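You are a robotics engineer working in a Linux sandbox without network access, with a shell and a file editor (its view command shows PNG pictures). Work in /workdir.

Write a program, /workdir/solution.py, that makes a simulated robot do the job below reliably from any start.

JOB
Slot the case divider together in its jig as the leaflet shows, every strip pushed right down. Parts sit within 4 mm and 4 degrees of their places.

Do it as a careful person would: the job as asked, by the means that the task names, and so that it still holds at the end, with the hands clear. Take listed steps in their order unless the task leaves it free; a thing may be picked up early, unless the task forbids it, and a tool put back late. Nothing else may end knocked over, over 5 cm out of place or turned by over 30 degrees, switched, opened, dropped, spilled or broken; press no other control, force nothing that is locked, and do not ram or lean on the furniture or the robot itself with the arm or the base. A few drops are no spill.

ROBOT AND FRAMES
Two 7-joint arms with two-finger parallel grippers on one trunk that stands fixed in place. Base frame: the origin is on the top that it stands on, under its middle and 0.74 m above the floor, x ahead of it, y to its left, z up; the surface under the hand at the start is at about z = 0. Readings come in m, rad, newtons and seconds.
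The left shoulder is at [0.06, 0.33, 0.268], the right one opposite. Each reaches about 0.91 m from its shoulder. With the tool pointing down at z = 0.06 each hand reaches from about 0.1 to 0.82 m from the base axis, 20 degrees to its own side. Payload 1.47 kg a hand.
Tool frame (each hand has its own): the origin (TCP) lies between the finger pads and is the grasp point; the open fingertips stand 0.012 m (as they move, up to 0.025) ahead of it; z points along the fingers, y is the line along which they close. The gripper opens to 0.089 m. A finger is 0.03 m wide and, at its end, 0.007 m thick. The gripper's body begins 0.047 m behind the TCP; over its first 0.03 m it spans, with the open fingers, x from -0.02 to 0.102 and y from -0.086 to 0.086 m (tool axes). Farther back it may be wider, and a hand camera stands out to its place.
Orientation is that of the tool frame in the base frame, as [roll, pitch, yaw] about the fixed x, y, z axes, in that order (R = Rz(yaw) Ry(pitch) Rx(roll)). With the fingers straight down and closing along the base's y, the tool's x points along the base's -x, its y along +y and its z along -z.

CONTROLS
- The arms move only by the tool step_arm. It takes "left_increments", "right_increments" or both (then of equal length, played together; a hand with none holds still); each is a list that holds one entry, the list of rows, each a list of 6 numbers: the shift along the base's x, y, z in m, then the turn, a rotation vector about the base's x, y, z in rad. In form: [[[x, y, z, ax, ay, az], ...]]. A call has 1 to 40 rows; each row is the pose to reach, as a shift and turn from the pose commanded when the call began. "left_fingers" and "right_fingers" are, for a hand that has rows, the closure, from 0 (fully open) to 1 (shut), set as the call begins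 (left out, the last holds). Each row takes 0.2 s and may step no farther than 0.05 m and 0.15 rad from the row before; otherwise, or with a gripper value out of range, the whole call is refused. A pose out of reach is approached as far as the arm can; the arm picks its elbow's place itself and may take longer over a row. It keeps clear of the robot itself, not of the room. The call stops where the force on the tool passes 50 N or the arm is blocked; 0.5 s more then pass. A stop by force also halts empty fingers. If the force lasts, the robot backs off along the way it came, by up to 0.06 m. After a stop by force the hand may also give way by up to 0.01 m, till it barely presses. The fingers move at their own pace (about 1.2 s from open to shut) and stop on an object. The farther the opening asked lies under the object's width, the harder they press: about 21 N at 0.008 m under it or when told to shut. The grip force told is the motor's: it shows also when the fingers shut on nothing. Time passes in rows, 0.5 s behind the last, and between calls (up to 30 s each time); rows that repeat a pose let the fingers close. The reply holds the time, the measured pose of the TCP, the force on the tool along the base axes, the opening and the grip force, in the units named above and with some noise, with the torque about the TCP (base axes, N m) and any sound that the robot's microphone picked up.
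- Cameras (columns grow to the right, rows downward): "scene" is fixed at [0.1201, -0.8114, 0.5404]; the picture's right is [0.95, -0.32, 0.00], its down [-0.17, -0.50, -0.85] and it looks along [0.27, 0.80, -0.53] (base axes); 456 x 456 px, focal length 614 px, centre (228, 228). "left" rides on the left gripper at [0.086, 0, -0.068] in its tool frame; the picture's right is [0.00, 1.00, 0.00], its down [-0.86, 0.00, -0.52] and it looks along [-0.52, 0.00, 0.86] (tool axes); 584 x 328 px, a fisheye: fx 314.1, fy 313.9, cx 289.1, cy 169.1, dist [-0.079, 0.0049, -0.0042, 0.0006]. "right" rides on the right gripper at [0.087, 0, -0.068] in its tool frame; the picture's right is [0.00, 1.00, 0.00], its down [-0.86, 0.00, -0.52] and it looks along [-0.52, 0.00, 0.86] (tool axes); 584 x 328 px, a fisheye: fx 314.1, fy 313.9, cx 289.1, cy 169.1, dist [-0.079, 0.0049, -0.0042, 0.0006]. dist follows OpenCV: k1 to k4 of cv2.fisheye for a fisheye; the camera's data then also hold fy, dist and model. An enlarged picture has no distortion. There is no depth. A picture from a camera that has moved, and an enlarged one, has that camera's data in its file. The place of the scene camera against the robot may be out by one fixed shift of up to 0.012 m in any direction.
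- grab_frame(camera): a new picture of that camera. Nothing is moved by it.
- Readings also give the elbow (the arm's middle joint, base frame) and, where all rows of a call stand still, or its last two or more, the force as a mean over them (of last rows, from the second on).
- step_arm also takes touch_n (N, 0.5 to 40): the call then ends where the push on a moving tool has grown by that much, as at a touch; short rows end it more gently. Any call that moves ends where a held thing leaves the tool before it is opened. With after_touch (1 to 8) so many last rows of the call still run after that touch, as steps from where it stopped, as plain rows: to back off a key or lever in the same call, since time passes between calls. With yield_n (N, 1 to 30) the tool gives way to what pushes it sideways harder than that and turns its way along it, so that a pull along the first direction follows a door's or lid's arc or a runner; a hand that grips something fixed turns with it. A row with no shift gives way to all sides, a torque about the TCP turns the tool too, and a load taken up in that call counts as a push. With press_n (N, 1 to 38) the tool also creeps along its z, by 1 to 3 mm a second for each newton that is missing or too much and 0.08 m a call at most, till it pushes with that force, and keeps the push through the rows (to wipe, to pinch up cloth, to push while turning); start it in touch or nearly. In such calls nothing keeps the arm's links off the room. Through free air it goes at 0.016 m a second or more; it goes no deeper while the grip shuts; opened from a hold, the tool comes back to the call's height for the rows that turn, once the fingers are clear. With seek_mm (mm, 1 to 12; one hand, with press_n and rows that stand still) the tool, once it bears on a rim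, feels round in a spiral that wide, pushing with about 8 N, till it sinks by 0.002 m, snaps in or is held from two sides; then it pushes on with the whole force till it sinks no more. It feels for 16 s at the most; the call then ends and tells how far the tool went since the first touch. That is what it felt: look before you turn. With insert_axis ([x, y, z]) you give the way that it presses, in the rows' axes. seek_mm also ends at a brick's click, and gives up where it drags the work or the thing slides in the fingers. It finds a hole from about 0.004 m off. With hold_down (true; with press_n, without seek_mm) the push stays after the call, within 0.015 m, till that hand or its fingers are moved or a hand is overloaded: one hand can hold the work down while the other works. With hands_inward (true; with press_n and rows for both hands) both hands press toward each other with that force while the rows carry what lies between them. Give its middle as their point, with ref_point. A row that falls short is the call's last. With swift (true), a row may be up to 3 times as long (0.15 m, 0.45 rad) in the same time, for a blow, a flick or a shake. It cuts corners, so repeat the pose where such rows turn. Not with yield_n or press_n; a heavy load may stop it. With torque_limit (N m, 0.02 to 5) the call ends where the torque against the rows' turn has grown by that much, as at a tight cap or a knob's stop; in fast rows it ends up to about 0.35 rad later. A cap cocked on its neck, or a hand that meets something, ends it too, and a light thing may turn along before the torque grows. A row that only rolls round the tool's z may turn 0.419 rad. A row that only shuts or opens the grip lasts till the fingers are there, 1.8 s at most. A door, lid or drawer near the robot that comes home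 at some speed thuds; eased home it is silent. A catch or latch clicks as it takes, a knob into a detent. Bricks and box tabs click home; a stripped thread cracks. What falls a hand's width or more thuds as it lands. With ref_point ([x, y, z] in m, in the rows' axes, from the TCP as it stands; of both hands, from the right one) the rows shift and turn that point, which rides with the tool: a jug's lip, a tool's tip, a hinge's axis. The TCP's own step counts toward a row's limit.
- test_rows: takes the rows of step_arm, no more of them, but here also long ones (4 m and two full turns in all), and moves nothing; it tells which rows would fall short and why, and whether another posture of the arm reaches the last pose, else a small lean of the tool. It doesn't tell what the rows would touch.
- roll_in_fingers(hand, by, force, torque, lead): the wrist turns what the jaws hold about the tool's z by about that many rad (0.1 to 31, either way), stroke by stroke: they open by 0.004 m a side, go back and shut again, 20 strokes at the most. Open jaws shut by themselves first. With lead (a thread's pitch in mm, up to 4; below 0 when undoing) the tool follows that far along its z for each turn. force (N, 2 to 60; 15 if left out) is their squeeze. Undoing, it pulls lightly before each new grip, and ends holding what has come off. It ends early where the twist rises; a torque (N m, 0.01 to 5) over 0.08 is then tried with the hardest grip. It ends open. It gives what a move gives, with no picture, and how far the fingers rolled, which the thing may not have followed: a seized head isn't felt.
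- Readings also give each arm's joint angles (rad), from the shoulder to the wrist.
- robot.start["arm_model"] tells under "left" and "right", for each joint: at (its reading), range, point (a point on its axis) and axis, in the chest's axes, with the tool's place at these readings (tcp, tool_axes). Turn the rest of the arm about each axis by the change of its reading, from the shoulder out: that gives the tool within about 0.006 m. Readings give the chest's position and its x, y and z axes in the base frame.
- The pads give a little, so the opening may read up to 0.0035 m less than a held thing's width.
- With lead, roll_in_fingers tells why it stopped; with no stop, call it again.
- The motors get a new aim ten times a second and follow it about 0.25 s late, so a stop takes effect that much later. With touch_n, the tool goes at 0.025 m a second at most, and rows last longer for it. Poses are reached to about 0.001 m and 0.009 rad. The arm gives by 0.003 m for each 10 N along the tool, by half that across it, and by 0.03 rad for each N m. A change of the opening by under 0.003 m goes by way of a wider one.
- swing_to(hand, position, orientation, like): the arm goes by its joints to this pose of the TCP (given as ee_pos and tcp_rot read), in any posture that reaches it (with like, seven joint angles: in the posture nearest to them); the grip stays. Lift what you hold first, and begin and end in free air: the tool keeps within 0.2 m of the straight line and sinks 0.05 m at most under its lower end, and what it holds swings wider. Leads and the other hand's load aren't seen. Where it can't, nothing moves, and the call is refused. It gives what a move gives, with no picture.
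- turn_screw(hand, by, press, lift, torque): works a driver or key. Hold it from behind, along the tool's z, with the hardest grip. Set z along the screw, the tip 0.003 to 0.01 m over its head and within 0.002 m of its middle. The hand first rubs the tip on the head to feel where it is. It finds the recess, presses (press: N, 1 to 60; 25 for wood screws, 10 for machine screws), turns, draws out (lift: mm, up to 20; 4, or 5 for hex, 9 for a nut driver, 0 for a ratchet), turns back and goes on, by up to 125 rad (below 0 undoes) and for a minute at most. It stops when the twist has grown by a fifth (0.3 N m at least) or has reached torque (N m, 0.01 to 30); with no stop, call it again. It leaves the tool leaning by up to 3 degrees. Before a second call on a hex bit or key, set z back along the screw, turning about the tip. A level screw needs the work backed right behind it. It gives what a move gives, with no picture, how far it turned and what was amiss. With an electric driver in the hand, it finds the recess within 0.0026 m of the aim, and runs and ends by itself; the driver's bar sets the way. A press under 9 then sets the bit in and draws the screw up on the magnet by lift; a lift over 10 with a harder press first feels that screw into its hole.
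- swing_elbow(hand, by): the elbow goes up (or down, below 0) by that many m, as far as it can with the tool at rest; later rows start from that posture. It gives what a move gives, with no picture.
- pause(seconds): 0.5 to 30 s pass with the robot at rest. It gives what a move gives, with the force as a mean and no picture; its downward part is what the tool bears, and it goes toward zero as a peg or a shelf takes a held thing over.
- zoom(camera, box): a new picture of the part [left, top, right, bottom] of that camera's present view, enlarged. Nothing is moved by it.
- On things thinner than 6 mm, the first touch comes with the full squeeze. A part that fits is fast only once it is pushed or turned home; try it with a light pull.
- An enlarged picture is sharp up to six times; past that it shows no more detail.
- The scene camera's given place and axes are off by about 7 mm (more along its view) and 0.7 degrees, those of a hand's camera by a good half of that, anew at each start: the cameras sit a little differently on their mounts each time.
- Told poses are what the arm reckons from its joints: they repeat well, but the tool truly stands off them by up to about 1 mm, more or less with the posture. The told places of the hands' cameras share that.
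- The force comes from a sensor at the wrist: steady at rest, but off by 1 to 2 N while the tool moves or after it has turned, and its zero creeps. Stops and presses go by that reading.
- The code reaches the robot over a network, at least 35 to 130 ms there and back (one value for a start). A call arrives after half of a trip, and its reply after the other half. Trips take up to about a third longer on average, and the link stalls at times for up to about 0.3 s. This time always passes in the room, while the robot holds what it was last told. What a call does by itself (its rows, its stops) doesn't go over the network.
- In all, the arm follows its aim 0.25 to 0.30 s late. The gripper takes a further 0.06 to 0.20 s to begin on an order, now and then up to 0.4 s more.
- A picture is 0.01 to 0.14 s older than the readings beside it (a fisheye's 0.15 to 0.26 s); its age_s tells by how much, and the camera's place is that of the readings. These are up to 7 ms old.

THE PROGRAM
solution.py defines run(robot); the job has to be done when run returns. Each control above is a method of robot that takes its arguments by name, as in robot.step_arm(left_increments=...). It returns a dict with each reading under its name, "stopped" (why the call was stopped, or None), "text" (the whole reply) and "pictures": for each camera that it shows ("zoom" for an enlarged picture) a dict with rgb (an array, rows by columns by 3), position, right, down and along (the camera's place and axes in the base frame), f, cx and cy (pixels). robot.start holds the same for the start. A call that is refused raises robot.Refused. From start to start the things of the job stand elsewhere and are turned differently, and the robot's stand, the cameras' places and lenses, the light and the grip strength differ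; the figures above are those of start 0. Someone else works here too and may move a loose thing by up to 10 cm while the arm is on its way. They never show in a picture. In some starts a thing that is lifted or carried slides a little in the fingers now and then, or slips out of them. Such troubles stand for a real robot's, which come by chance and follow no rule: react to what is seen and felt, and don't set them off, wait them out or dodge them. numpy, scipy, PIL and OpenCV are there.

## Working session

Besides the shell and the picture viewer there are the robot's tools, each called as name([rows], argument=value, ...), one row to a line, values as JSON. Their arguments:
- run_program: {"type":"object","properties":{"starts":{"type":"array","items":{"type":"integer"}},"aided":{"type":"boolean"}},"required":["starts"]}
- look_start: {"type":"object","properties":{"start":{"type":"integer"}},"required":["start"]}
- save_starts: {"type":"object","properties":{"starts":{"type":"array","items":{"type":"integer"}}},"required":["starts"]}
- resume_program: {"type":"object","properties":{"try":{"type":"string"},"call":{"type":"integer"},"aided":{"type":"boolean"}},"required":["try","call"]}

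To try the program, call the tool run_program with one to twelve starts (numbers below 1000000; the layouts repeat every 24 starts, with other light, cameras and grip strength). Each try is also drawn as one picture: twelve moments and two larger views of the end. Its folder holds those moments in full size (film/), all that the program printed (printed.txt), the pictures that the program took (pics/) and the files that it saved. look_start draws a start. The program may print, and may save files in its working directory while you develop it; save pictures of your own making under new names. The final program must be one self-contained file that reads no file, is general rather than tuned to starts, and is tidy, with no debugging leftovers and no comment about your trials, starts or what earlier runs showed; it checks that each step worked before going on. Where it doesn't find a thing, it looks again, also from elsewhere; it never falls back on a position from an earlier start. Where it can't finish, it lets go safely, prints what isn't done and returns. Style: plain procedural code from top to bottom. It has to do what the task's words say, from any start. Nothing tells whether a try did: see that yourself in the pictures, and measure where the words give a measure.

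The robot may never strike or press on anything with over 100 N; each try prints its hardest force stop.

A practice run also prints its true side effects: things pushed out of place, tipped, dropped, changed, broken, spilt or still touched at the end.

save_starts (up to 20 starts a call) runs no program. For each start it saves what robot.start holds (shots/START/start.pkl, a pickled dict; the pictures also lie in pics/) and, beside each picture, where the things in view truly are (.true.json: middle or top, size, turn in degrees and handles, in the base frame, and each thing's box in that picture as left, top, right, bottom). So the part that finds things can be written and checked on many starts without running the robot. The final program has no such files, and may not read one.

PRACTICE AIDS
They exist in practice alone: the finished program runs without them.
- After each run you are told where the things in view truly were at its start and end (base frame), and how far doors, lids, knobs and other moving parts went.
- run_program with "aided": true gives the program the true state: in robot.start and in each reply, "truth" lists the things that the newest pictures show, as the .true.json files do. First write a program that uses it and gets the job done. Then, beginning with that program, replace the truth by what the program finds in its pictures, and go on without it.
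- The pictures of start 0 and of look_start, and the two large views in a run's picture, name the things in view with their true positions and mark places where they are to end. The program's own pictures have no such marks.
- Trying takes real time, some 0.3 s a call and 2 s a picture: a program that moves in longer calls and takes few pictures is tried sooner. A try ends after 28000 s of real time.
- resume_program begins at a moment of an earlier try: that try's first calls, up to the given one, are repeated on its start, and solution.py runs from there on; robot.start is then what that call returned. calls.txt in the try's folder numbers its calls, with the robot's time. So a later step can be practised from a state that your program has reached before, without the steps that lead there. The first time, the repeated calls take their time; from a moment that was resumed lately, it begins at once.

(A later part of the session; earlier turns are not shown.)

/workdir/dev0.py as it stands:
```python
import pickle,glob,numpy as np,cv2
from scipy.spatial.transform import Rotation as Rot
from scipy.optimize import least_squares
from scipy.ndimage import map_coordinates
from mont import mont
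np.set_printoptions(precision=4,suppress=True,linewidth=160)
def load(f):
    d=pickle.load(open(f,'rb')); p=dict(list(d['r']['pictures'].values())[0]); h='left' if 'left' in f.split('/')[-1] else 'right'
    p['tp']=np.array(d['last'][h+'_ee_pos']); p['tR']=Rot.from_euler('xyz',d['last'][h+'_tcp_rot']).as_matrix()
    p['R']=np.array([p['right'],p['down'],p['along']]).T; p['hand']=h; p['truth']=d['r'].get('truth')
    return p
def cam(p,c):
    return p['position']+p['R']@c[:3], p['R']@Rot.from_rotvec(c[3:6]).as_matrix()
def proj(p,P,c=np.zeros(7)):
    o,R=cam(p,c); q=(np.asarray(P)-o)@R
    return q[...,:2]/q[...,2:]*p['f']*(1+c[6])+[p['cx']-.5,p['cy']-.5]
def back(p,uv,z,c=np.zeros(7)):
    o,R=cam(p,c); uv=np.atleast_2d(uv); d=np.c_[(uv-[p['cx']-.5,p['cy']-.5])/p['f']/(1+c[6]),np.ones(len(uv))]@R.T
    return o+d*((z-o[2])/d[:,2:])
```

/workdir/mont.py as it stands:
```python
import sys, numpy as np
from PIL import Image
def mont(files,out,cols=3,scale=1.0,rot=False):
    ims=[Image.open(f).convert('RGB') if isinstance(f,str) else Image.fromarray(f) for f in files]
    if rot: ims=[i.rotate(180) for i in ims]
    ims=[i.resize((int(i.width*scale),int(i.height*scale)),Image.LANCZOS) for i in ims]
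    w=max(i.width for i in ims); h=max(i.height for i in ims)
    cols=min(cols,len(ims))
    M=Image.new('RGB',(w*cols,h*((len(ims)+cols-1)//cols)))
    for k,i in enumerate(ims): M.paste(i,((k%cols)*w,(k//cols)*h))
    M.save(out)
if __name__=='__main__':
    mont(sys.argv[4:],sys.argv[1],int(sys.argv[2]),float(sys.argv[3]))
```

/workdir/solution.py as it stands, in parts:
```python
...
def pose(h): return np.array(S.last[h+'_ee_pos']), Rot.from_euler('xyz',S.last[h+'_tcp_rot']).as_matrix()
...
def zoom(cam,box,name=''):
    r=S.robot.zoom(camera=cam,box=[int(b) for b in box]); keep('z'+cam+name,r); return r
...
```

View /tmp/a.png

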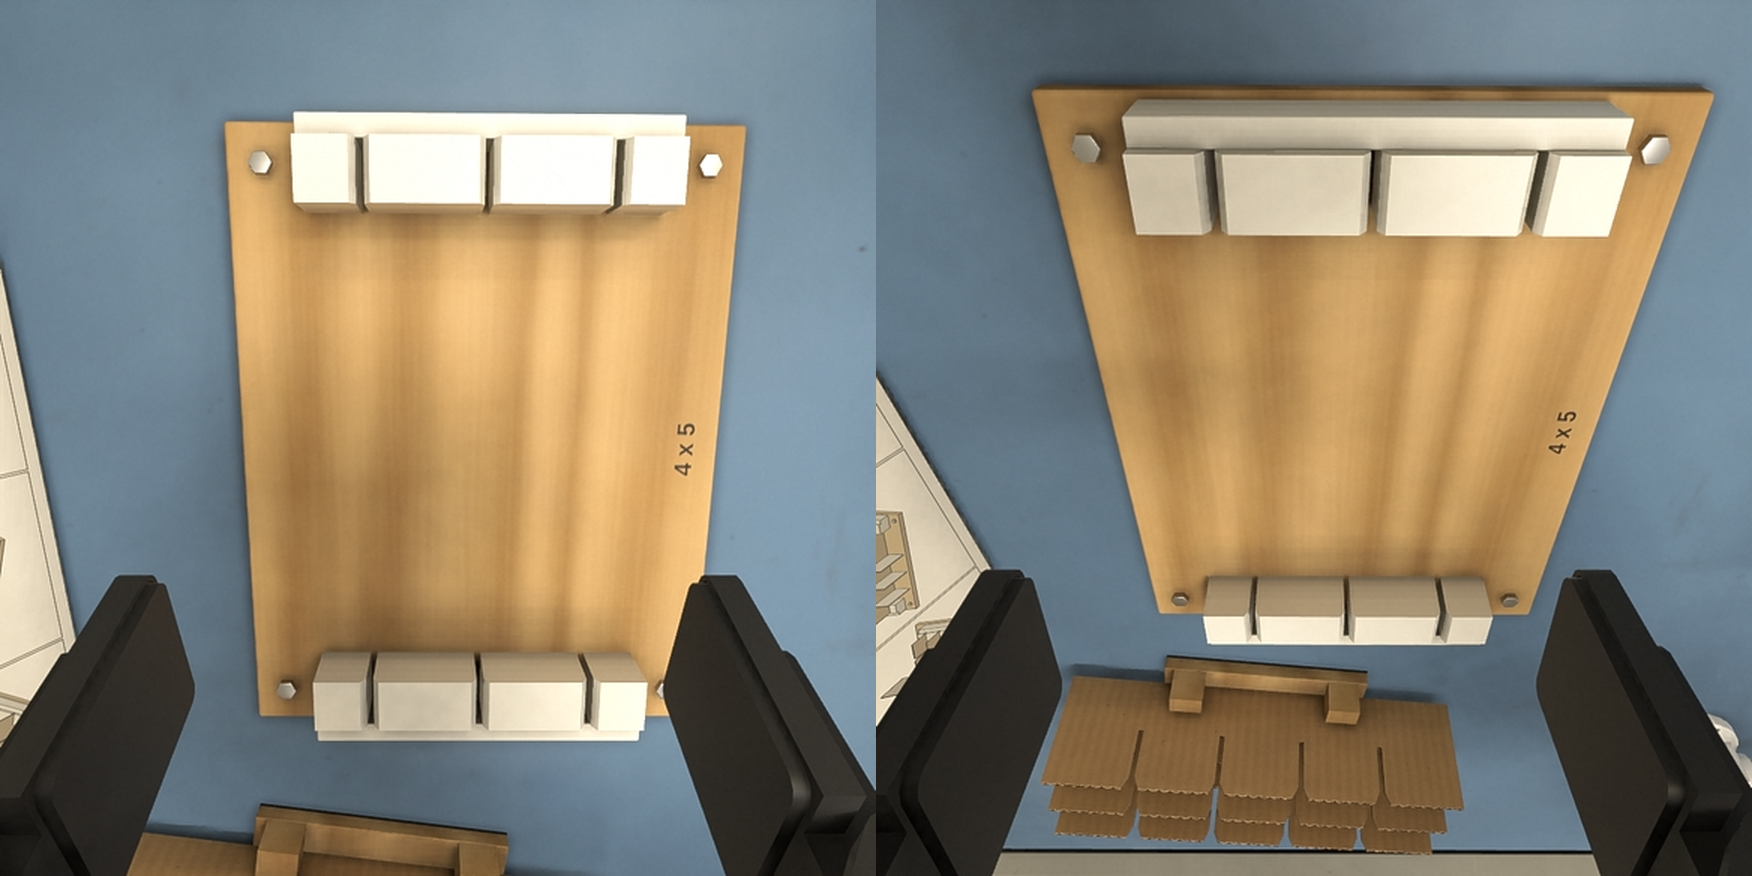

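```bash
cd /workdir; cat > fit0.py <<'EOF'
from dev0 import *
V=[load(f) for f in sorted(glob.glob('runs/005_start1/*.pkl'))]
A={'c1':([225,122],[1032,89]),'c2':([746,126],[1713,94]),'c3':([259,716],[1158,614]),'b1':([293,203],[1138,235]),'b2':([686,206],[1609,237]),'b3':([290,133],[1123,153]),
'w1':([294,112],[1123,115]),'w2':([686,114],[1633,119]),'w3':([318,740],[1209,643]),'b4':([314,682],[1203,616]),'b5':([646,683],[1491,617]),'f4':([324,653],[1210,576])}
for k,(a,b) in A.items():
    a=np.array(a)/1.5; b=(np.array(b)-[876,0])/1.5
    s=least_squares(lambda P:np.r_[proj(V[6],P)-a,proj(V[9],P)-b],[.4,0,0]); print(k,s.x,s.fun)
EOF
python3 fit0.py
```

```text
c1 [ 0.4923 -0.2136  0.0104] [ 0.3085  0.0323 -0.2372  0.0204]
c2 [ 0.2358 -0.2122  0.0115] [ 0.1004 -0.0119 -0.0763 -0.0113]
c3 [0.4931 0.1116 0.0139] [-0.1156 -0.0083  0.1357 -0.0071]
b1 [ 0.4528 -0.1706  0.044 ] [ 0.9486  0.0689 -0.7926  0.0418]
b2 [ 0.2737 -0.1699  0.0434] [ 0.471  -0.0424 -0.3898 -0.0459]
b3 [ 0.4529 -0.2001  0.0439] [ 0.8353  0.0636 -0.6584  0.0371]
w1 [ 0.4524 -0.2108  0.0369] [ 0.5308  0.04   -0.4091  0.0227]
w2 [ 0.2753 -0.21    0.0386] [ 0.2564 -0.0239 -0.1957 -0.0237]
w3 [0.4541 0.1104 0.0374] [-0.5194 -0.0268  0.6214 -0.0192]
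b4 [0.4532 0.0703 0.0446] [-0.2433 -0.0131  0.2822 -0.0094]
b5 [0.2761 0.0712 0.0438] [-0.0027  0.0002  0.0031  0.0003]
f4 [0.4533 0.0714 0.0129] [ 0.0367  0.0019 -0.0414  0.0012]
```

```bash
cd /workdir; cat > fit1.py <<'EOF'
from dev0 import *
import sys
V=[load(f) for f in sorted(glob.glob('runs/005_start1/*.pkl'))][:21]
if len(sys.argv)>1:
    R0=V[0]['tR'].T@V[0]['R']; p0=V[0]['tR'].T@(V[0]['position']-V[0]['tp'])
    for v in V:
        if 'R' in sys.argv[1]: v['R']=v['tR']@R0
        if 'p' in sys.argv[1]: v['position']=v['tp']+v['tR']@p0
names='bx by zb xr yi yo yw zt zw ws wm zc'.split()
D0=np.array([.129,.163,.012,.089,.121,.151,.161,.043,.037,.002,.005,.037])
def model(D):
    bx,by,zb,xr,yi,yo,yw,zt,zw,ws,wm,zc=D; E=[]
    for s in (1,-1):
        E.append(([s*bx,-by,zb],[s*bx,by,zb],40)); E.append(([-bx,s*by,zb],[bx,s*by,zb],40))
        E.append(([-xr,s*yw,zw],[xr,s*yw,zw],20))
        for t in (1,-1):
            E.append(([t*xr,s*yi,zt],[t*xr,s*yo,zt],6)); E.append(([t*xr,s*yi,zb],[t*xr,s*yi,zt],5))
        for a,b in [(-xr,-.06-wm),(-.06+wm,-wm),(wm,.06-wm),(.06+wm,xr)]:
            for y,z in ((yi,zt),(yo,zt),(yi,zb)): E.append(([a,s*y,z],[b,s*y,z],6))
        for x in (-.06,0,.06):
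            for t in (1,-1):
                E.append(([x+t*wm,s*yi,zt],[x+t*wm,s*yo,zt],5))
                E.append(([x+t*ws,s*yi,zc],[x+t*ws,s*yo,zc],5))
                E.append(([x+t*ws,s*yi,zb],[x+t*ws,s*yi,zc],5))
    P=[];T=[]
    for a,b,n in E:
        a=np.array(a);b=np.array(b); u=(np.arange(n)+.7)/(n+.4)
        P.append(a+u[:,None]*(b-a)); T.append(np.tile((b-a)/np.linalg.norm(b-a),(n,1)))
    B=[([-bx,-by,0],[bx,by,zb])]
    for s in (1,-1):
        B.append(([-xr,min(s*yo,s*yw),zb],[xr,max(s*yo,s*yw),zw]))
        for w,z in ((ws,zc),(wm,zt)):
            for a,b in [(-xr,-.06-w),(-.06+w,-w),(w,.06-w),(.06+w,xr)]: B.append(([a,min(s*yi,s*yo),zb],[b,max(s*yi,s*yo),z]))
    return np.vstack(P),np.vstack(T),np.array(B)
def hidden(P,o,B):
    d=(o-P)[:,None]+1e-12; t0=(B[None,:,0]+1e-4-P[:,None])/d; t1=(B[None,:,1]-1e-4-P[:,None])/d
    a=np.minimum(t0,t1).max(2); b=np.maximum(t0,t1).min(2); return ((a<b)&(b>0)).any(1)
x=np.r_[.364,-.05,0,np.zeros(7),D0]
def world(x,P): return P@Rot.from_rotvec([0,0,x[2]]).as_matrix().T+[x[0],x[1],0]
for v in V:
    v['im']=cv2.GaussianBlur(v['rgb'].astype(np.float32),(0,0),0.8)
    v['m']=cv2.dilate(cv2.morphologyEx((v['rgb'].max(2)<60).astype(np.uint8),cv2.MORPH_OPEN,np.ones((25,25))),np.ones((31,31)))
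for rad in (6,4,3,2,2,2):
    P,T,B=model(x[10:]); obs=[]
    for v in V:
        W=world(x,P); uv=proj(v,W,x[3:10]); t=proj(v,world(x,P+T*1e-3),x[3:10])-uv; L=np.linalg.norm(t,axis=1); n=np.c_[-t[:,1],t[:,0]]/L[:,None]
        o=Rot.from_rotvec([0,0,-x[2]]).apply(v['position']-[x[0],x[1],0])
        ok=(uv>10).all(1)&(uv<574).all(1)&~hidden(P,o,B)&(L>.4*L.max())
        i=np.where(ok)[0]; i=i[v['m'][uv[i,1].astype(int),uv[i,0].astype(int)]==0]
        r=rad*max(1,v['f']/600); s=np.arange(-r-.5,r+.51,.25); Q=uv[i,None]+s[None,:,None]*n[i,None]
        pr=np.stack([map_coordinates(v['im'][...,c],[Q[...,1],Q[...,0]],order=3) for c in range(3)],-1)
        g=np.linalg.norm(pr[:,4:]-pr[:,:-4],axis=2); k=g.argmax(1); good=(k>0)&(k<g.shape[1]-1)&(g.max(1)>8)
        i=i[good]; obs.append((i,uv[i]+s[2:-2][k[good]][:,None]*n[i],n[i]))
    def res(x):
        W=world(x,model(x[10:])[0])
        return np.r_[np.concatenate([((proj(v,W[i],x[3:10])-q)*n).sum(1)*600/max(600,v['f']) for v,(i,q,n) in zip(V,obs)])]
    s=least_squares(res,x,loss='cauchy',f_scale=.4,x_scale=1e-3); x=s.x
    print(rad,len(s.fun),np.median(abs(s.fun)),x[:10])
print(dict(zip(names,(x[10:]*1000).round(2).tolist())))
ims=[]
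W=world(x,model(x[10:])[0])
for v,(i,q,n) in zip(V,obs):
    r=((proj(v,W[i],x[3:10])-q)*n).sum(1); print(np.linalg.lstsq(n,r)[0]/v['f']*330,end='')
    im=cv2.resize(v['rgb'],None,fx=1,fy=1)
    for u in proj(v,W[i],x[3:10]): cv2.circle(im,tuple((u*16).astype(int)),16,(255,0,0),-1,cv2.LINE_AA,4)
    ims.append(im)
mont([ims[k] for k in (1,7,8,11,18,19)],'/tmp/a.png',3,1)
EOF
python3 fit1.py R | tail -3; echo; python3 fit1.py p | tail -3; echo; python3 fit1.py Rp | tail -3; echo; python3 fit1.py
```

```text
2 3633 0.25148651448944753 [ 0.3607 -0.0504 -0.0021  0.0021 -0.0004 -0.0025  0.0032  0.0051  0.001  -0.0031]
{'bx': 129.64, 'by': 164.85, 'zb': 11.85, 'xr': 90.06, 'yi': 121.96, 'yo': 156.49, 'yw': 161.78, 'zt': 44.61, 'zw': 38.11, 'ws': 1.92, 'wm': 4.9, 'zc': 40.34}
[0.0306 0.0787][0.0846 0.1426][0.1452 0.2469][ 0.0822 -0.2875][ 0.0754 -0.137 ][ 0.1617 -0.3462][-0.1159 -0.4188][ 0.0791 -0.5426][-0.1401 -0.304 ][-0.0339  0.0173][ 0.1224 -0.0643][-0.0189  0.0283][-0.2143  0.2659][-0.1397  0.1538][-0.133  0.273][-0.0677  0.1363][-0.1282  0.0529][-0.0772 -0.1122][0. 0.][-0.1013  0.0988][0. 0.]
2 4269 0.2492769891083116 [ 0.3605 -0.0508 -0.0015  0.0015 -0.0019 -0.0024 -0.001   0.006   0.0003 -0.0018]
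{'bx': 129.49, 'by': 164.59, 'zb': 11.44, 'xr': 90.02, 'yi': 121.9, 'yo': 150.91, 'yw': 161.7, 'zt': 44.0, 'zw': 37.65, 'ws': 1.92, 'wm': 4.89, 'zc': 39.57}
[-0.0936 -0.1392][-0.0588 -0.0845][ 0.0416 -0.0373][0.0048 0.0515][-0.076   0.0048][0.1437 0.1864][-0.0982  0.0517][-0.0116  0.0619][-0.0715  0.038 ][-0.1989 -0.0106][-0.1866 -0.055 ][-0.0989  0.0281][0.1208 0.0475][0.1826 0.007 ][0.0226 0.0444][0.1689 0.0534][0.1571 0.0321][ 0.1448 -0.2175][0. 0.][-0.0688  0.0061][0. 0.]
2 4235 0.24566456059250646 [ 0.36   -0.0502 -0.0025  0.0026 -0.001  -0.0035  0.0033  0.0045  0.0014 -0.0008]
{'bx': 129.72, 'by': 164.91, 'zb': 11.71, 'xr': 90.09, 'yi': 122.01, 'yo': 151.1, 'yw': 161.97, 'zt': 44.61, 'zw': 38.1, 'ws': 1.91, 'wm': 4.91, 'zc': 40.45}
[-0.0416  0.1106][0.0293 0.1281][0.0394 0.2557][ 0.0411 -0.1811][-0.0166 -0.1481][ 0.1898 -0.0986][-0.2092 -0.2874][-0.0033 -0.1975][-0.2773 -0.2936][ 0.0475 -0.0133][ 0.2065 -0.0783][0.062  0.0769][-0.1281  0.1696][-0.0112  0.0318][-0.0091  0.0994][0.0632 0.0375][-0.0026 -0.0507][ 0.0974 -0.1542][0. 0.][-0.3191  0.0217][0. 0.]
6 3837 0.31938905776295123 [ 0.3613 -0.0509 -0.0012  0.0011 -0.0013 -0.0008 -0.0012  0.0057 -0.0001 -0.0049]
4 3843 0.2639860577701303 [ 0.3612 -0.0511 -0.0014  0.0011 -0.0015 -0.0017 -0.0014  0.0061  0.0001 -0.0018]
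3 3734 0.24696005817998756 [ 0.3612 -0.0511 -0.0013  0.0011 -0.0015 -0.0018 -0.0012  0.0061  0.0001 -0.002 ]
2 3656 0.24845703200900338 [ 0.3612 -0.051  -0.0012  0.0011 -0.0014 -0.0017 -0.0011  0.0061 -0.0001 -0.0025]
2 3680 0.24837450069438538 [ 0.3612 -0.051  -0.0012  0.0011 -0.0014 -0.0017 -0.001   0.0061 -0.     -0.0025]
2 3679 0.24866531876182607 [ 0.3612 -0.051  -0.0012  0.0011 -0.0014 -0.0017 -0.001   0.0061 -0.     -0.0025]
{'bx': 129.4, 'by': 164.41, 'zb': 11.43, 'xr': 90.02, 'yi': 121.84, 'yo': 156.5, 'yw': 161.53, 'zt': 43.77, 'zw': 37.64, 'ws': 1.92, 'wm': 4.88, 'zc': 39.37}
[ 0.0133 -0.04  ][0.0833 0.019 ][0.146  0.0524][-0.0087 -0.0488][0.0496 0.0367][ 0.092  -0.0335][-0.0509 -0.0526][ 0.0431 -0.2079][ 0.018 -0.006][-0.3066  0.0018][-0.2586 -0.0138][-0.2517 -0.0065][-0.0126  0.1723][0.0118 0.1349][-0.0104  0.0647][0.0325 0.1979][0.027  0.0902][-0.0056 -0.1354][0. 0.][-0.0189  0.1028][0. 0.]
```

View /tmp/a.png

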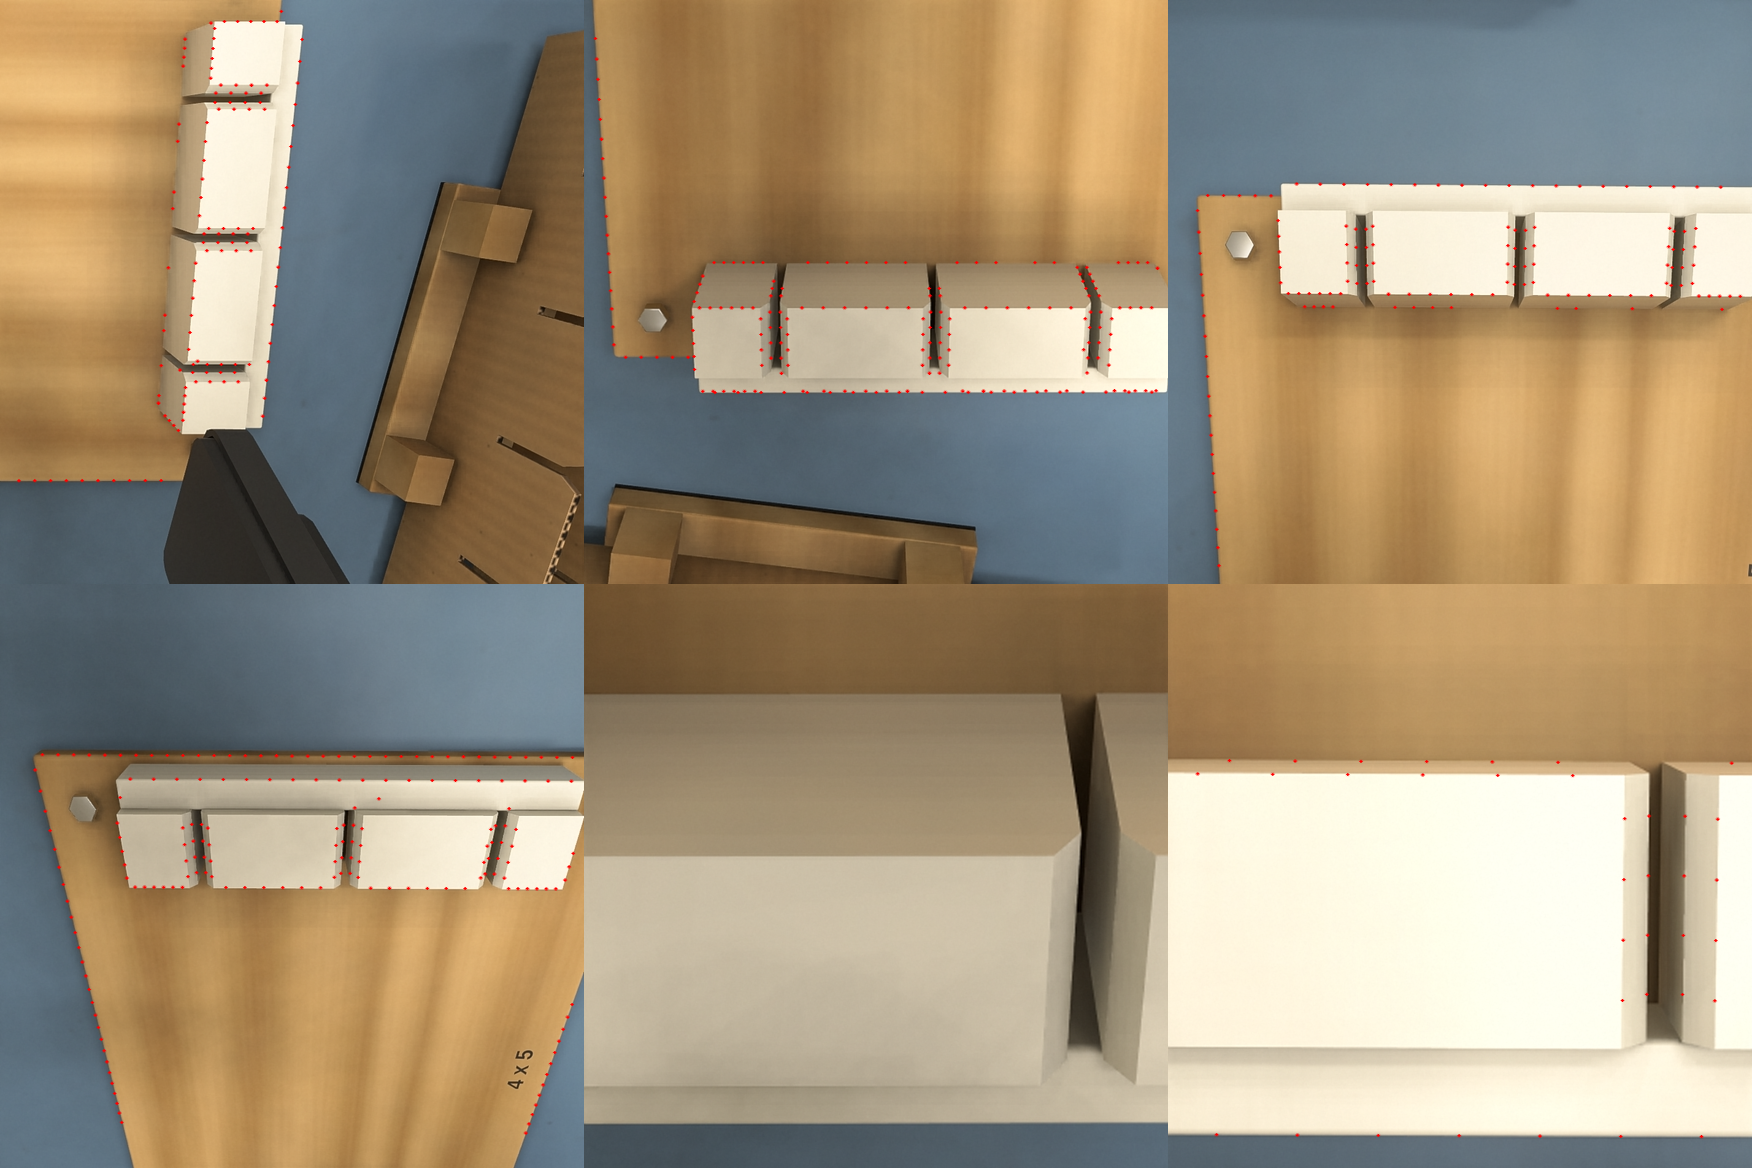

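```bash
cd /workdir; cat > t1.py <<'EOF'
from dev0 import *
fs=sorted(glob.glob('runs/005_start1/*.pkl'))
V=[load(f) for f in fs]
st=pickle.load(open('shots/1/start.pkl','rb'))
def fk(h,q):
    m=st['arm_model'][h]; p=np.array(m['tcp']); R=np.array(m['tool_axes']).T
    for j in range(6,-1,-1):
        r=Rot.from_rotvec(np.array(m['axis'][j])*(q[j]-m['at'][j])).as_matrix(); o=np.array(m['point'][j]); p=o+r@(p-o); R=r@R
    return p+[0,0,.268],R
for k in [0,3,6,9,12,15,18,19,20,22,25,27]:
    v=V[k]; d=pickle.load(open(fs[k],'rb'))['last']; p,R=fk(v['hand'],d[v['hand']+'_joint angles'])
    print(v['hand'],v['R'].T@(v['position']-v['tp'])*1000,(p-v['tp'])*1000,Rot.from_matrix(R@v['tR'].T).as_rotvec()*1000,Rot.from_matrix(R.T@v['R']).as_rotvec(), d[v['hand']+'_joint angles'])
c=np.array([0.0011,-0.0014,-0.0017,-0.001,0.0061,0,-0.0025])
print(back(V[19],[[484,419]],0.0376,c)-[.3612,-.051,0],back(V[19],[[300,463],[300,189]],0.0438,c)-[.3612,-.051,0])
def ortho(v,o,ex,ey,w,h,res,c):
    u,w_=np.meshgrid(np.arange(-w,w,res),np.arange(-h,h,res)); P=np.array(o)+u[...,None]*np.array(ex)+w_[...,None]*np.array(ey)
    uv=proj(v,P,c).astype(np.float32); return cv2.remap(v['rgb'],uv[...,0],uv[...,1],cv2.INTER_CUBIC)
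a=np.radians(-8)
ims=[ortho(V[21],[.42,.2155,.052],[np.cos(a),np.sin(a),0],[0,0,-1],.05,.05,.0002,c),ortho(V[26],[.444,-.3135,.052],[1,0,0],[0,0,-1],.05,.05,.0002,c*0)]
ims2=[ortho(V[20],[.42,.2155,.052],[np.cos(a),np.sin(a),0],[0,0,-1],.2,.05,.0004,c),ortho(V[25],[.444,-.3135,.052],[1,0,0],[0,0,-1],.2,.05,.0004,c*0)]
mont([np.vstack([np.hstack(ims)]+ims2)],'/tmp/a.png',1,1)
EOF
python3 t1.py
```

```text
left [  -0.4579  -37.9975 -103.1186] [-0.5621 -0.7982  0.1907] [-1.3156 -1.2269 -1.2339] [-0.4265 -0.427   1.527 ] [0.824, 0.283, -0.066, 1.576, 0.251, 1.539, -2.426]
left [  -0.7543  -38.5223 -102.8876] [-0.1115  0.1303  0.0785] [-0.314   0.7257  0.2563] [-0.4242 -0.4273  1.5291] [1.019, 0.136, -0.035, 1.847, 0.056, 1.148, -1.382]
left [  -0.9013  -39.2564 -103.3317] [-0.2569 -0.4666  0.9536] [-1.7686 -0.6205 -0.3367] [-0.4248 -0.4264  1.5277] [0.908, -0.058, -0.112, 2.093, 0.297, 0.885, -0.937]
left [  -0.6121  -39.1496 -103.212 ] [-0.0337 -0.3917  0.5238] [-1.7058  0.6462 -0.1338] [-0.4254 -0.4266  1.528 ] [1.098, 0.569, -0.103, 1.237, -0.028, 1.461, -0.559]
left [  -0.3651  -39.7214 -103.1795] [0.7289 0.2395 0.412 ] [ 0.29   -0.775   0.8313] [-0.4253 -0.4249  1.5307] [1.059, 0.195, -0.215, 1.689, 0.047, 1.117, -0.005]
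left [  -0.1824  -38.3437 -102.9274] [-0.4474  0.0341 -0.5854] [ 0.6955  0.6878 -0.4752] [-0.426  -0.4289  1.5275] [1.091, -0.075, 0.012, 2.285, -0.25, 0.853, -1.883]
left [  -0.9709  -38.9562 -103.0702] [-0.1915  0.1825 -0.2388] [-0.1184 -0.3011 -0.486 ] [-0.424  -0.4253  1.5281] [0.848, -0.007, -0.119, 2.285, -0.059, 0.902, -0.81]
left [  -0.7376  -39.3483 -103.5099] [-0.5599  0.1094 -0.265 ] [1.1444 2.1887 0.5227] [-0.4219 -0.426   1.5293] [0.815, -0.318, -0.377, 2.608, 0.463, 0.684, -1.464]
left [  -0.9336  -39.1315 -102.9676] [-0.1257  0.4345 -0.5892] [0.9001 0.4407 1.0368] [-0.4213 -0.4264  1.5285] [0.785, 0.033, -0.017, 2.1, -0.342, 1.274, -0.792]
left [  -0.2891  -38.3631 -102.6625] [ 0.115  -0.2622  0.0922] [-0.6584 -0.6245 -0.8102] [-0.4257 -0.4267  1.5278] [0.812, -0.412, -0.534, 2.246, -0.183, 1.401, -2.913]
right [   0.8578  -39.6283 -103.2843] [ 0.5161 -0.1878  0.6205] [ 0.7295 -0.6468  0.3019] [-0.427  -0.4273  1.5291] [0.869, -0.005, -0.344, 2.176, -0.374, 1.21, -0.873]
right [   1.003   -38.3771 -102.1751] [-0.108  -0.0282 -0.0665] [ 0.8726  1.3483 -1.1994] [-0.4256 -0.4287  1.5264] [0.967, -0.527, -0.915, 2.18, -0.382, 1.464, -2.911]
[[0.0014 0.1468 0.0376]] [[0.0214 0.1506 0.0438]
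 [0.0215 0.1216 0.0438]]
```

View /tmp/a.png

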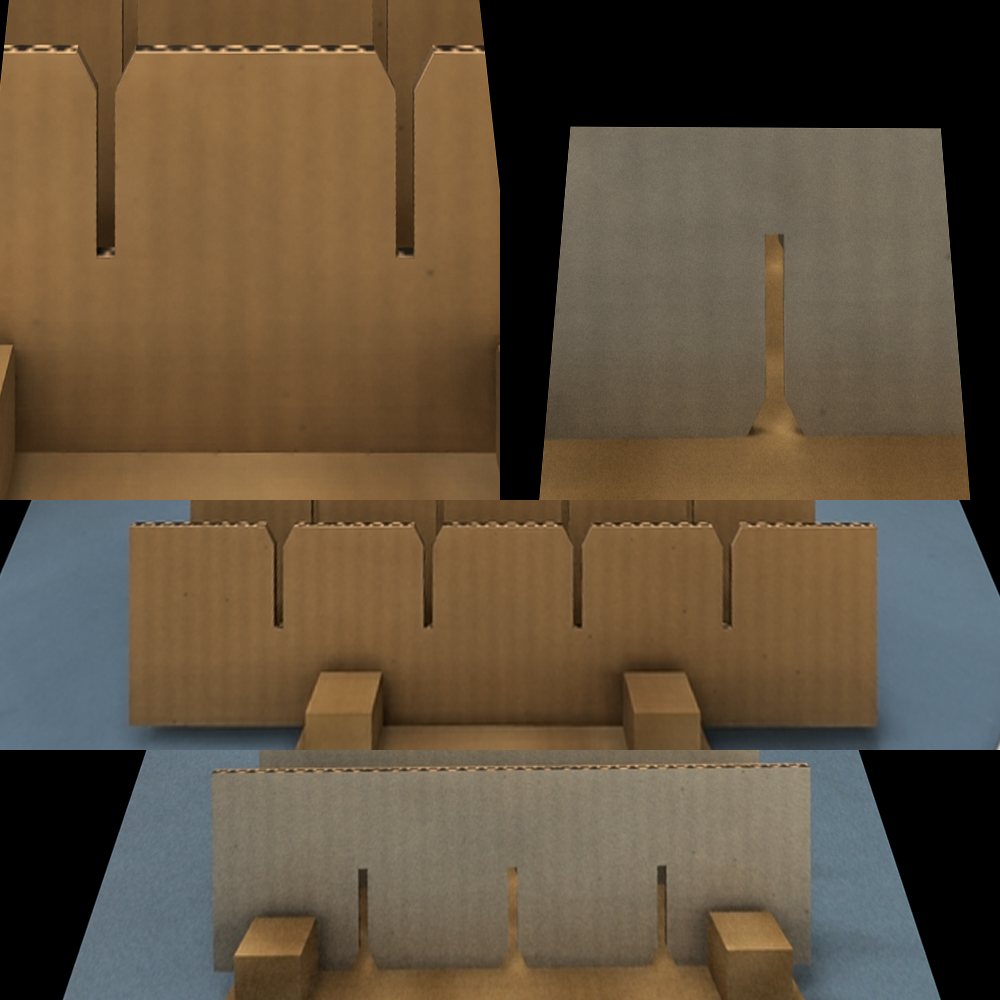

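```bash
mkdir -p /workdir/src; cd /workdir; cat > src/a_base.py <<'EOF'
import cv2
import numpy as np
from scipy.ndimage import uniform_filter1d
from scipy.optimize import least_squares
from scipy.spatial.transform import Rotation

PITCH = 0.06
THICK, HEIGHT = 0.003, 0.08
BOARD_X, BOARD_Y, BOARD_Z = 0.1298, 0.1648, 0.012
RAIL_X, RAIL_IN, RAIL_OUT, RAIL_Z = 0.09, 0.122, 0.151, 0.0445
WALL_OUT, WALL_Z = 0.162, 0.038
GROOVE, GROOVE_MOUTH, GROOVE_Z = 0.0019, 0.0049, 0.0402
TOP_Z = BOARD_Z + HEIGHT
DOWN = np.diag([-1.0, 1.0, -1.0])
UP = np.array([0.0, 0.0, 1.0])


def turn(vector):
    return Rotation.from_rotvec(vector).as_matrix()


def turn_of(matrix):
    return Rotation.from_matrix(matrix).as_rotvec()


def yawed(angle):
    return turn([0.0, 0.0, angle])


def frame(rotation, place):
    matrix = np.eye(4)
    matrix[:3, :3], matrix[:3, 3] = rotation, place
    return matrix


def carry(pose, points):
    return np.asarray(points) @ pose[:3, :3].T + pose[:3, 3]


def nudge(values):
    return frame(turn(values[3:6]), values[:3])


def heading(pose):
    return np.arctan2(pose[1, 0], pose[0, 0])


inverse = np.linalg.inv


def tool(cell, hand):
    now = cell["now"]
    return frame(Rotation.from_euler("xyz", now[hand + "_tcp_rot"]).as_matrix(), now[hand + "_ee_pos"])


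def move(cell, goals, step=0.04, fingers=None, hold=0, **options):
    spans = {}
    for hand, goal in goals.items():
        here = tool(cell, hand)
        spans[hand] = np.r_[goal[:3, 3] - here[:3, 3], turn_of(goal[:3, :3] @ here[:3, :3].T)]
    need = max(max(np.linalg.norm(s[:3]), np.linalg.norm(s[3:]) / 3) for s in spans.values()) / step
    count = int(np.clip(np.ceil(need), 1, 36 - hold))
    pace = np.r_[1 / 3, 2 / 3, np.ones(count - 2), 2 / 3, 1 / 3] if count > 2 else np.ones(count)
    shares = np.r_[np.cumsum(pace) / pace.sum(), np.ones(hold)]
    for hand, span in spans.items():
        options[hand + "_increments"] = [np.outer(shares, span).tolist()]
        if fingers is not None:
            options[hand + "_fingers"] = fingers
    cell["now"] = cell["robot"].step_arm(**options)
    return cell["now"]["stopped"]


def pause(cell, seconds=0.5):
    cell["now"] = cell["robot"].pause(seconds=seconds)


def told_camera(picture):
    axes = np.array([picture["right"], picture["down"], picture["along"]]).T
    return frame(Rotation.from_matrix(axes).as_matrix(), picture["position"])


def pixels(lens, rays):
    depth = np.maximum(rays[..., 2:], 1e-6)
    flat = rays[..., :2] / depth
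    if lens.get("model") == "fisheye":
        radius = np.linalg.norm(flat, axis=-1, keepdims=True) + 1e-9
        angle = np.arctan(radius)
        flat = flat / radius * angle * np.polyval([*lens["dist"][::-1], 1.0], angle ** 2)
    return flat * [lens["f"], lens.get("fy", lens["f"])] + [lens["cx"] - 0.5, lens["cy"] - 0.5]


def look(cell, hand, points=None):
    lens = cell["lens"][hand]
    if points is None:
        picture = cell["robot"].grab_frame(camera=hand)["pictures"][hand]
    else:
        size = np.array(lens["rgb"].shape[1::-1])
        spots = pixels(lens, carry(inverse(tool(cell, hand) @ cell["seat"][hand]), points))
        low = np.clip(spots.min(0) - 8, 0, size - 40)
        high = np.clip(spots.max(0) + 8, low + 40, size)
        picture = cell["robot"].zoom(camera=hand, box=[int(v) for v in (*low, *high)])["pictures"]["zoom"]
    return dict(picture, hand=hand, told=told_camera(picture), tool=tool(cell, hand))


def viewpoint(cell, hand, target, distance, yaw, tilt):
    seat = cell["seat"][hand]
    lean = np.arcsin(-seat[0, 2])
    rotation = yawed(yaw) @ turn([0.0, lean - tilt, 0.0]) @ DOWN
    return frame(rotation, np.asarray(target) - rotation @ (distance * seat[:3, 2] + seat[:3, 3]))


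def new_cell(robot):
    cell = {"robot": robot, "now": robot.start, "lens": {}, "seat": {}, "mount": {}, "jig": {}}
    for hand in ("left", "right"):
        cell["lens"][hand] = robot.start["pictures"][hand]
        cell["seat"][hand] = inverse(tool(cell, hand)) @ told_camera(cell["lens"][hand])
        cell["mount"][hand] = np.zeros(7)
    return cell
EOF
cat > src/z_dbg.py <<'EOF'


import pickle as _pk, time as _time, traceback as _tb
class _Log:
    def __init__(s, robot):
        s.r = robot; s.Refused = robot.Refused; s.start = robot.start; s.log = [('start', {}, s.pack(robot.start))]
    def pack(s, r):
        d = dict(r)
        d['pictures'] = {k: dict(v, rgb=cv2.imencode('.png', np.ascontiguousarray(v['rgb']))[1]) for k, v in (r.get('pictures') or {}).items()}
        return d
    def __getattr__(s, name):
        def call(**kw):
            try:
                r = getattr(s.r, name)(**kw)
            except s.Refused as e:
                print('   REFUSED', name, e); raise
            s.log.append((name, kw, s.pack(r)))
            return r
        return call
_run = run
def run(robot):
    global LOG
    LOG = _Log(robot)
    import builtins
    globals()['print'] = lambda *a, **k: builtins.print(f'[{len(LOG.log)-1}]', *a, **k)
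    np.set_printoptions(precision=4, suppress=True, linewidth=200)
    try:
        _run(LOG)
    except Exception:
        print(_tb.format_exc())
    finally:
        _pk.dump(LOG.log, open('log.pkl', 'wb'))
EOF
cat > src/exp1.py <<'EOF'

def run(robot):
    cell=new_cell(robot)
    J=np.array([0.37,-0.07,0.03])
    park={'left':frame(DOWN,[0.36,0.28,0.30]),'right':frame(DOWN,[0.36,-0.40,0.30])}
    ring=lambda c,r:np.array([c+r*np.array([np.cos(a),np.sin(a),0]) for a in np.arange(0,6.28,.785)])
    for h,o,sg,L in (('left','right',1,[0.37,0.245,0.092]),('right','left',-1,[0.37,-0.365,0.092])):
        for yaw,tilt,dist in [(0,0.15,0.40),(0.8,0.55,0.33),(1.57,0.2,0.36),(0,0.54,0.28)]:
            move(cell,{h:viewpoint(cell,h,J,dist,sg*yaw,tilt),o:park[o]},hold=1)
            look(cell,h,ring(J,0.2))
        move(cell,{h:viewpoint(cell,h,L,0.33,0,0.15)},hold=1)
        look(cell,h); look(cell,h,ring(np.array(L),0.2))
        T=[t for t in robot.log[-1][2]['truth'] if t['name']==('long' if h=='left' else 'short')+' strip stand'][0]
        L=np.r_[T['centre'][:2],0.092]; y=np.radians(T['yaw']+90)
        move(cell,{h:viewpoint(cell,h,L,0.30 if h=='left' else 0.25,y,0.25)},hold=1)
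        look(cell,h,ring(L,0.16 if h=='left' else 0.13))
        pause(cell)
EOF
cat src/a_base.py src/exp1.py src/z_dbg.py > solution.py
```

```text
(no output)
```

run_program(starts=[0,4,5,11,12,20], aided=true)

```text
start 0: the program ran to its end; ended at 36 s after 28 calls; force stops 0; side effects: none; picture: runs/006_start0/film.png
truly, at the start (base frame, m): long divider strip middle [0.422, 0.282, 0.052], turned 8.0 degrees; long divider strip middle [0.428, 0.238, 0.052], turned 8.0 degrees; long divider strip middle [0.434, 0.193, 0.052], turned 8.0 degrees; short divider strip middle [0.355, -0.266, 0.052], turned 2.0 degrees; short divider strip middle [0.357, -0.311, 0.052], turned 2.0 degrees; short divider strip middle [0.358, -0.356, 0.052], turned 2.0 degrees; short divider strip middle [0.36, -0.401, 0.052], turned 2.0 degrees; long strip stand middle [0.428, 0.238, 0.018], turned -82.0 degrees; leaflet middle [0.66, -0.066, 0.133], turned -93.0 degrees; short strip stand middle [0.357, -0.333, 0.018], turned -88.0 degrees
truly, at the end (base frame, m): long divider strip middle [0.422, 0.282, 0.052], turned 8.0 degrees; long divider strip middle [0.428, 0.238, 0.052], turned 8.0 degrees; long divider strip middle [0.434, 0.193, 0.052], turned 8.0 degrees; short divider strip middle [0.355, -0.266, 0.052], turned 2.0 degrees; short divider strip middle [0.357, -0.311, 0.052], turned 2.0 degrees; short divider strip middle [0.358, -0.356, 0.052], turned 2.0 degrees; short divider strip middle [0.36, -0.401, 0.052], turned 2.0 degrees; short strip stand middle [0.357, -0.333, 0.018], turned -88.0 degrees; long strip stand middle [0.428, 0.238, 0.018], turned -82.0 degrees; leaflet middle [0.66, -0.066, 0.133], turned -93.0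 degrees

start 4: the program ran to its end; ended at 39 s after 28 calls; force stops 0; side effects: none; picture: runs/006_start4/film.png
truly, at the start (base frame, m): long divider strip middle [0.409, 0.289, 0.052], turned 1.0 degrees; long divider strip middle [0.41, 0.244, 0.052], turned 1.0 degrees; long divider strip middle [0.411, 0.199, 0.052], turned 1.0 degrees; short divider strip middle [0.401, -0.274, 0.052], turned 11.0 degrees; short divider strip middle [0.409, -0.318, 0.052], turned 11.0 degrees; short divider strip middle [0.418, -0.362, 0.052], turned 11.0 degrees; short divider strip middle [0.427, -0.406, 0.052], turned 11.0 degrees; short strip stand middle [0.414, -0.34, 0.018], turned -79.0 degrees; long strip stand middle [0.41, 0.244, 0.018], turned -89.0 degrees; leaflet middle [0.679, -0.04, 0.133], turned -88.0 degrees
truly, at the end (base frame, m): long divider strip middle [0.409, 0.289, 0.052], turned 1.0 degrees; long divider strip middle [0.41, 0.244, 0.052], turned 1.0 degrees; long divider strip middle [0.411, 0.199, 0.052], turned 1.0 degrees; short divider strip middle [0.401, -0.274, 0.052], turned 11.0 degrees; short divider strip middle [0.409, -0.318, 0.052], turned 11.0 degrees; short divider strip middle [0.418, -0.362, 0.052], turned 11.0 degrees; short divider strip middle [0.427, -0.406, 0.052], turned 11.0 degrees; short strip stand middle [0.414, -0.34, 0.018], turned -79.0 degrees; long strip stand middle [0.41, 0.244, 0.018], turned -89.0 degrees; leaflet middle [0.679, -0.04, 0.133], turned -88.0 degrees

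start 5: the program ran to its end; ended at 38 s after 28 calls; force stops 0; side effects: none; picture: runs/006_start5/film.png
truly, at the start (base frame, m): long divider strip middle [0.309, 0.304, 0.052], turned -3.0 degrees; long divider strip middle [0.307, 0.259, 0.052], turned -3.0 degrees; long divider strip middle [0.304, 0.214, 0.052], turned -3.0 degrees; short divider strip middle [0.409, -0.336, 0.052], turned -35.0 degrees; short divider strip middle [0.384, -0.373, 0.052], turned -35.0 degrees; short divider strip middle [0.358, -0.41, 0.052], turned -35.0 degrees; short divider strip middle [0.332, -0.447, 0.052], turned -35.0 degrees; short strip stand middle [0.371, -0.392, 0.018], turned -125.0 degrees; long strip stand middle [0.307, 0.259, 0.018], turned -93.0 degrees; leaflet middle [0.67, -0.055, 0.133], turned -98.0 degrees
truly, at the end (base frame, m): long divider strip middle [0.309, 0.304, 0.052], turned -3.0 degrees; long divider strip middle [0.307, 0.259, 0.052], turned -3.0 degrees; long divider strip middle [0.304, 0.214, 0.052], turned -3.0 degrees; short divider strip middle [0.409, -0.336, 0.052], turned -35.0 degrees; short divider strip middle [0.384, -0.373, 0.052], turned -35.0 degrees; short divider strip middle [0.358, -0.41, 0.052], turned -35.0 degrees; short divider strip middle [0.332, -0.447, 0.052], turned -35.0 degrees; short strip stand middle [0.371, -0.392, 0.018], turned -125.0 degrees; long strip stand middle [0.307, 0.259, 0.018], turned -93.0 degrees

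start 11: the program ran to its end; ended at 32 s after 28 calls; force stops 0; side effects: none; picture: runs/006_start11/film.png
truly, at the start (base frame, m): long divider strip middle [0.314, 0.264, 0.052], turned -4.0 degrees; long divider strip middle [0.311, 0.219, 0.052], turned -4.0 degrees; long divider strip middle [0.309, 0.174, 0.052], turned -4.0 degrees; short divider strip middle [0.294, -0.317, 0.052], turned 6.0 degrees; short divider strip middle [0.299, -0.361, 0.052], turned 6.0 degrees; short divider strip middle [0.303, -0.406, 0.052], turned 6.0 degrees; short divider strip middle [0.308, -0.451, 0.052], turned 6.0 degrees; long strip stand middle [0.311, 0.219, 0.018], turned -94.0 degrees; short strip stand middle [0.301, -0.384, 0.018], turned -84.0 degrees; leaflet middle [0.657, -0.179, 0.133], turned -81.0 degrees
truly, at the end (base frame, m): long divider strip middle [0.314, 0.264, 0.052], turned -4.0 degrees; long divider strip middle [0.311, 0.219, 0.052], turned -4.0 degrees; long divider strip middle [0.309, 0.174, 0.052], turned -4.0 degrees; short divider strip middle [0.294, -0.317, 0.052], turned 6.0 degrees; short divider strip middle [0.299, -0.361, 0.052], turned 6.0 degrees; short divider strip middle [0.303, -0.406, 0.052], turned 6.0 degrees; short divider strip middle [0.308, -0.451, 0.052], turned 6.0 degrees; short strip stand middle [0.301, -0.384, 0.018], turned -84.0 degrees; long strip stand middle [0.311, 0.219, 0.018], turned -94.0 degrees; leaflet middle [0.657, -0.179, 0.133], turned -81.0 degrees

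start 12: the program ran to its end; ended at 39 s after 28 calls; force stops 0; side effects: none; picture: runs/006_start12/film.png
truly, at the start (base frame, m): long divider strip middle [0.47, 0.295, 0.052], turned -1.0 degrees; long divider strip middle [0.47, 0.25, 0.052], turned -1.0 degrees; long divider strip middle [0.47, 0.205, 0.052], turned -1.0 degrees; short divider strip middle [0.476, -0.319, 0.052], turned -21.0 degrees; short divider strip middle [0.46, -0.361, 0.052], turned -21.0 degrees; short divider strip middle [0.444, -0.403, 0.052], turned -21.0 degrees; short divider strip middle [0.427, -0.445, 0.052], turned -21.0 degrees; long strip stand middle [0.47, 0.25, 0.018], turned -91.0 degrees; short strip stand middle [0.452, -0.382, 0.018], turned -111.0 degrees; leaflet middle [0.707, -0.036, 0.133], turned -92.0 degrees
truly, at the end (base frame, m): long divider strip middle [0.47, 0.295, 0.052], turned -1.0 degrees; long divider strip middle [0.47, 0.25, 0.052], turned -1.0 degrees; long divider strip middle [0.47, 0.205, 0.052], turned -1.0 degrees; short divider strip middle [0.476, -0.319, 0.052], turned -21.0 degrees; short divider strip middle [0.46, -0.361, 0.052], turned -21.0 degrees; short divider strip middle [0.444, -0.403, 0.052], turned -21.0 degrees; short divider strip middle [0.427, -0.445, 0.052], turned -21.0 degrees; short strip stand middle [0.452, -0.382, 0.018], turned -111.0 degrees; long strip stand middle [0.47, 0.25, 0.018], turned -91.0 degrees

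start 20: the program ran to its end; ended at 39 s after 28 calls; force stops 0; side effects: none; picture: runs/006_start20/film.png
truly, at the start (base frame, m): long divider strip middle [0.452, 0.299, 0.052], turned 0.0 degrees; long divider strip middle [0.452, 0.254, 0.052], turned 0.0 degrees; long divider strip middle [0.452, 0.209, 0.052], turned 0.0 degrees; short divider strip middle [0.306, -0.322, 0.052], turned -2.0 degrees; short divider strip middle [0.304, -0.367, 0.052], turned -2.0 degrees; short divider strip middle [0.302, -0.412, 0.052], turned -2.0 degrees; short divider strip middle [0.301, -0.457, 0.052], turned -2.0 degrees; long strip stand middle [0.452, 0.254, 0.018], turned -90.0 degrees; short strip stand middle [0.303, -0.389, 0.018], turned -92.0 degrees; leaflet middle [0.648, -0.167, 0.133], turned -80.0 degrees
truly, at the end (base frame, m): long divider strip middle [0.452, 0.299, 0.052], turned 0.0 degrees; long divider strip middle [0.452, 0.254, 0.052], turned 0.0 degrees; long divider strip middle [0.452, 0.209, 0.052], turned 0.0 degrees; short divider strip middle [0.306, -0.322, 0.052], turned -2.0 degrees; short divider strip middle [0.304, -0.367, 0.052], turned -2.0 degrees; short divider strip middle [0.302, -0.412, 0.052], turned -2.0 degrees; short divider strip middle [0.301, -0.457, 0.052], turned -2.0 degrees; short strip stand middle [0.303, -0.389, 0.018], turned -92.0 degrees; long strip stand middle [0.452, 0.254, 0.018], turned -90.0 degrees; leaflet middle [0.648, -0.167, 0.133], turned -80.0 degrees
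```

```bash
cd /workdir; cat > devlib.py <<'EOF'
import pickle,glob,numpy as np,cv2,time,sys
from mont import mont
np.set_printoptions(precision=4,suppress=True,linewidth=200)
for _f in sorted(glob.glob('/workdir/src/[a-y]_*.py')): exec(compile(open(_f).read(),_f,'exec'))
def loadlog(d):
    L=pickle.load(open(f'/workdir/runs/{d}/log.pkl','rb'))
    for n,kw,r in L:
        for p in r['pictures'].values(): p['rgb']=cv2.imdecode(p['rgb'],1)
    return L
def pics(L):
    out=[];now=L[0][2]
    for i,(n,kw,r) in enumerate(L):
        if 'left_ee_pos' in r: now=r
        if n in('zoom','grab_frame'):
            p=list(r['pictures'].values())[0]; h=kw['camera']
            out.append(dict(p,hand=h,told=told_camera(p),tool=tool({'now':now},h) if h!='scene' else None,call=i,truth=r.get('truth'),now=now))
    return out
class Stub:
    def __init__(s,L): s.start=L[0][2]
EOF
python3 -c "
from devlib import *
ims=[]
for s in (0,4,5,11,12,20):
    P=pics(loadlog(f'006_start{s}')); ims+=[P[k]['rgb'] for k in (0,2,5,6,7,9,12,13)]
mont(ims,'/tmp/a.png',8,0.4)
"
```

```text
(no output)
```

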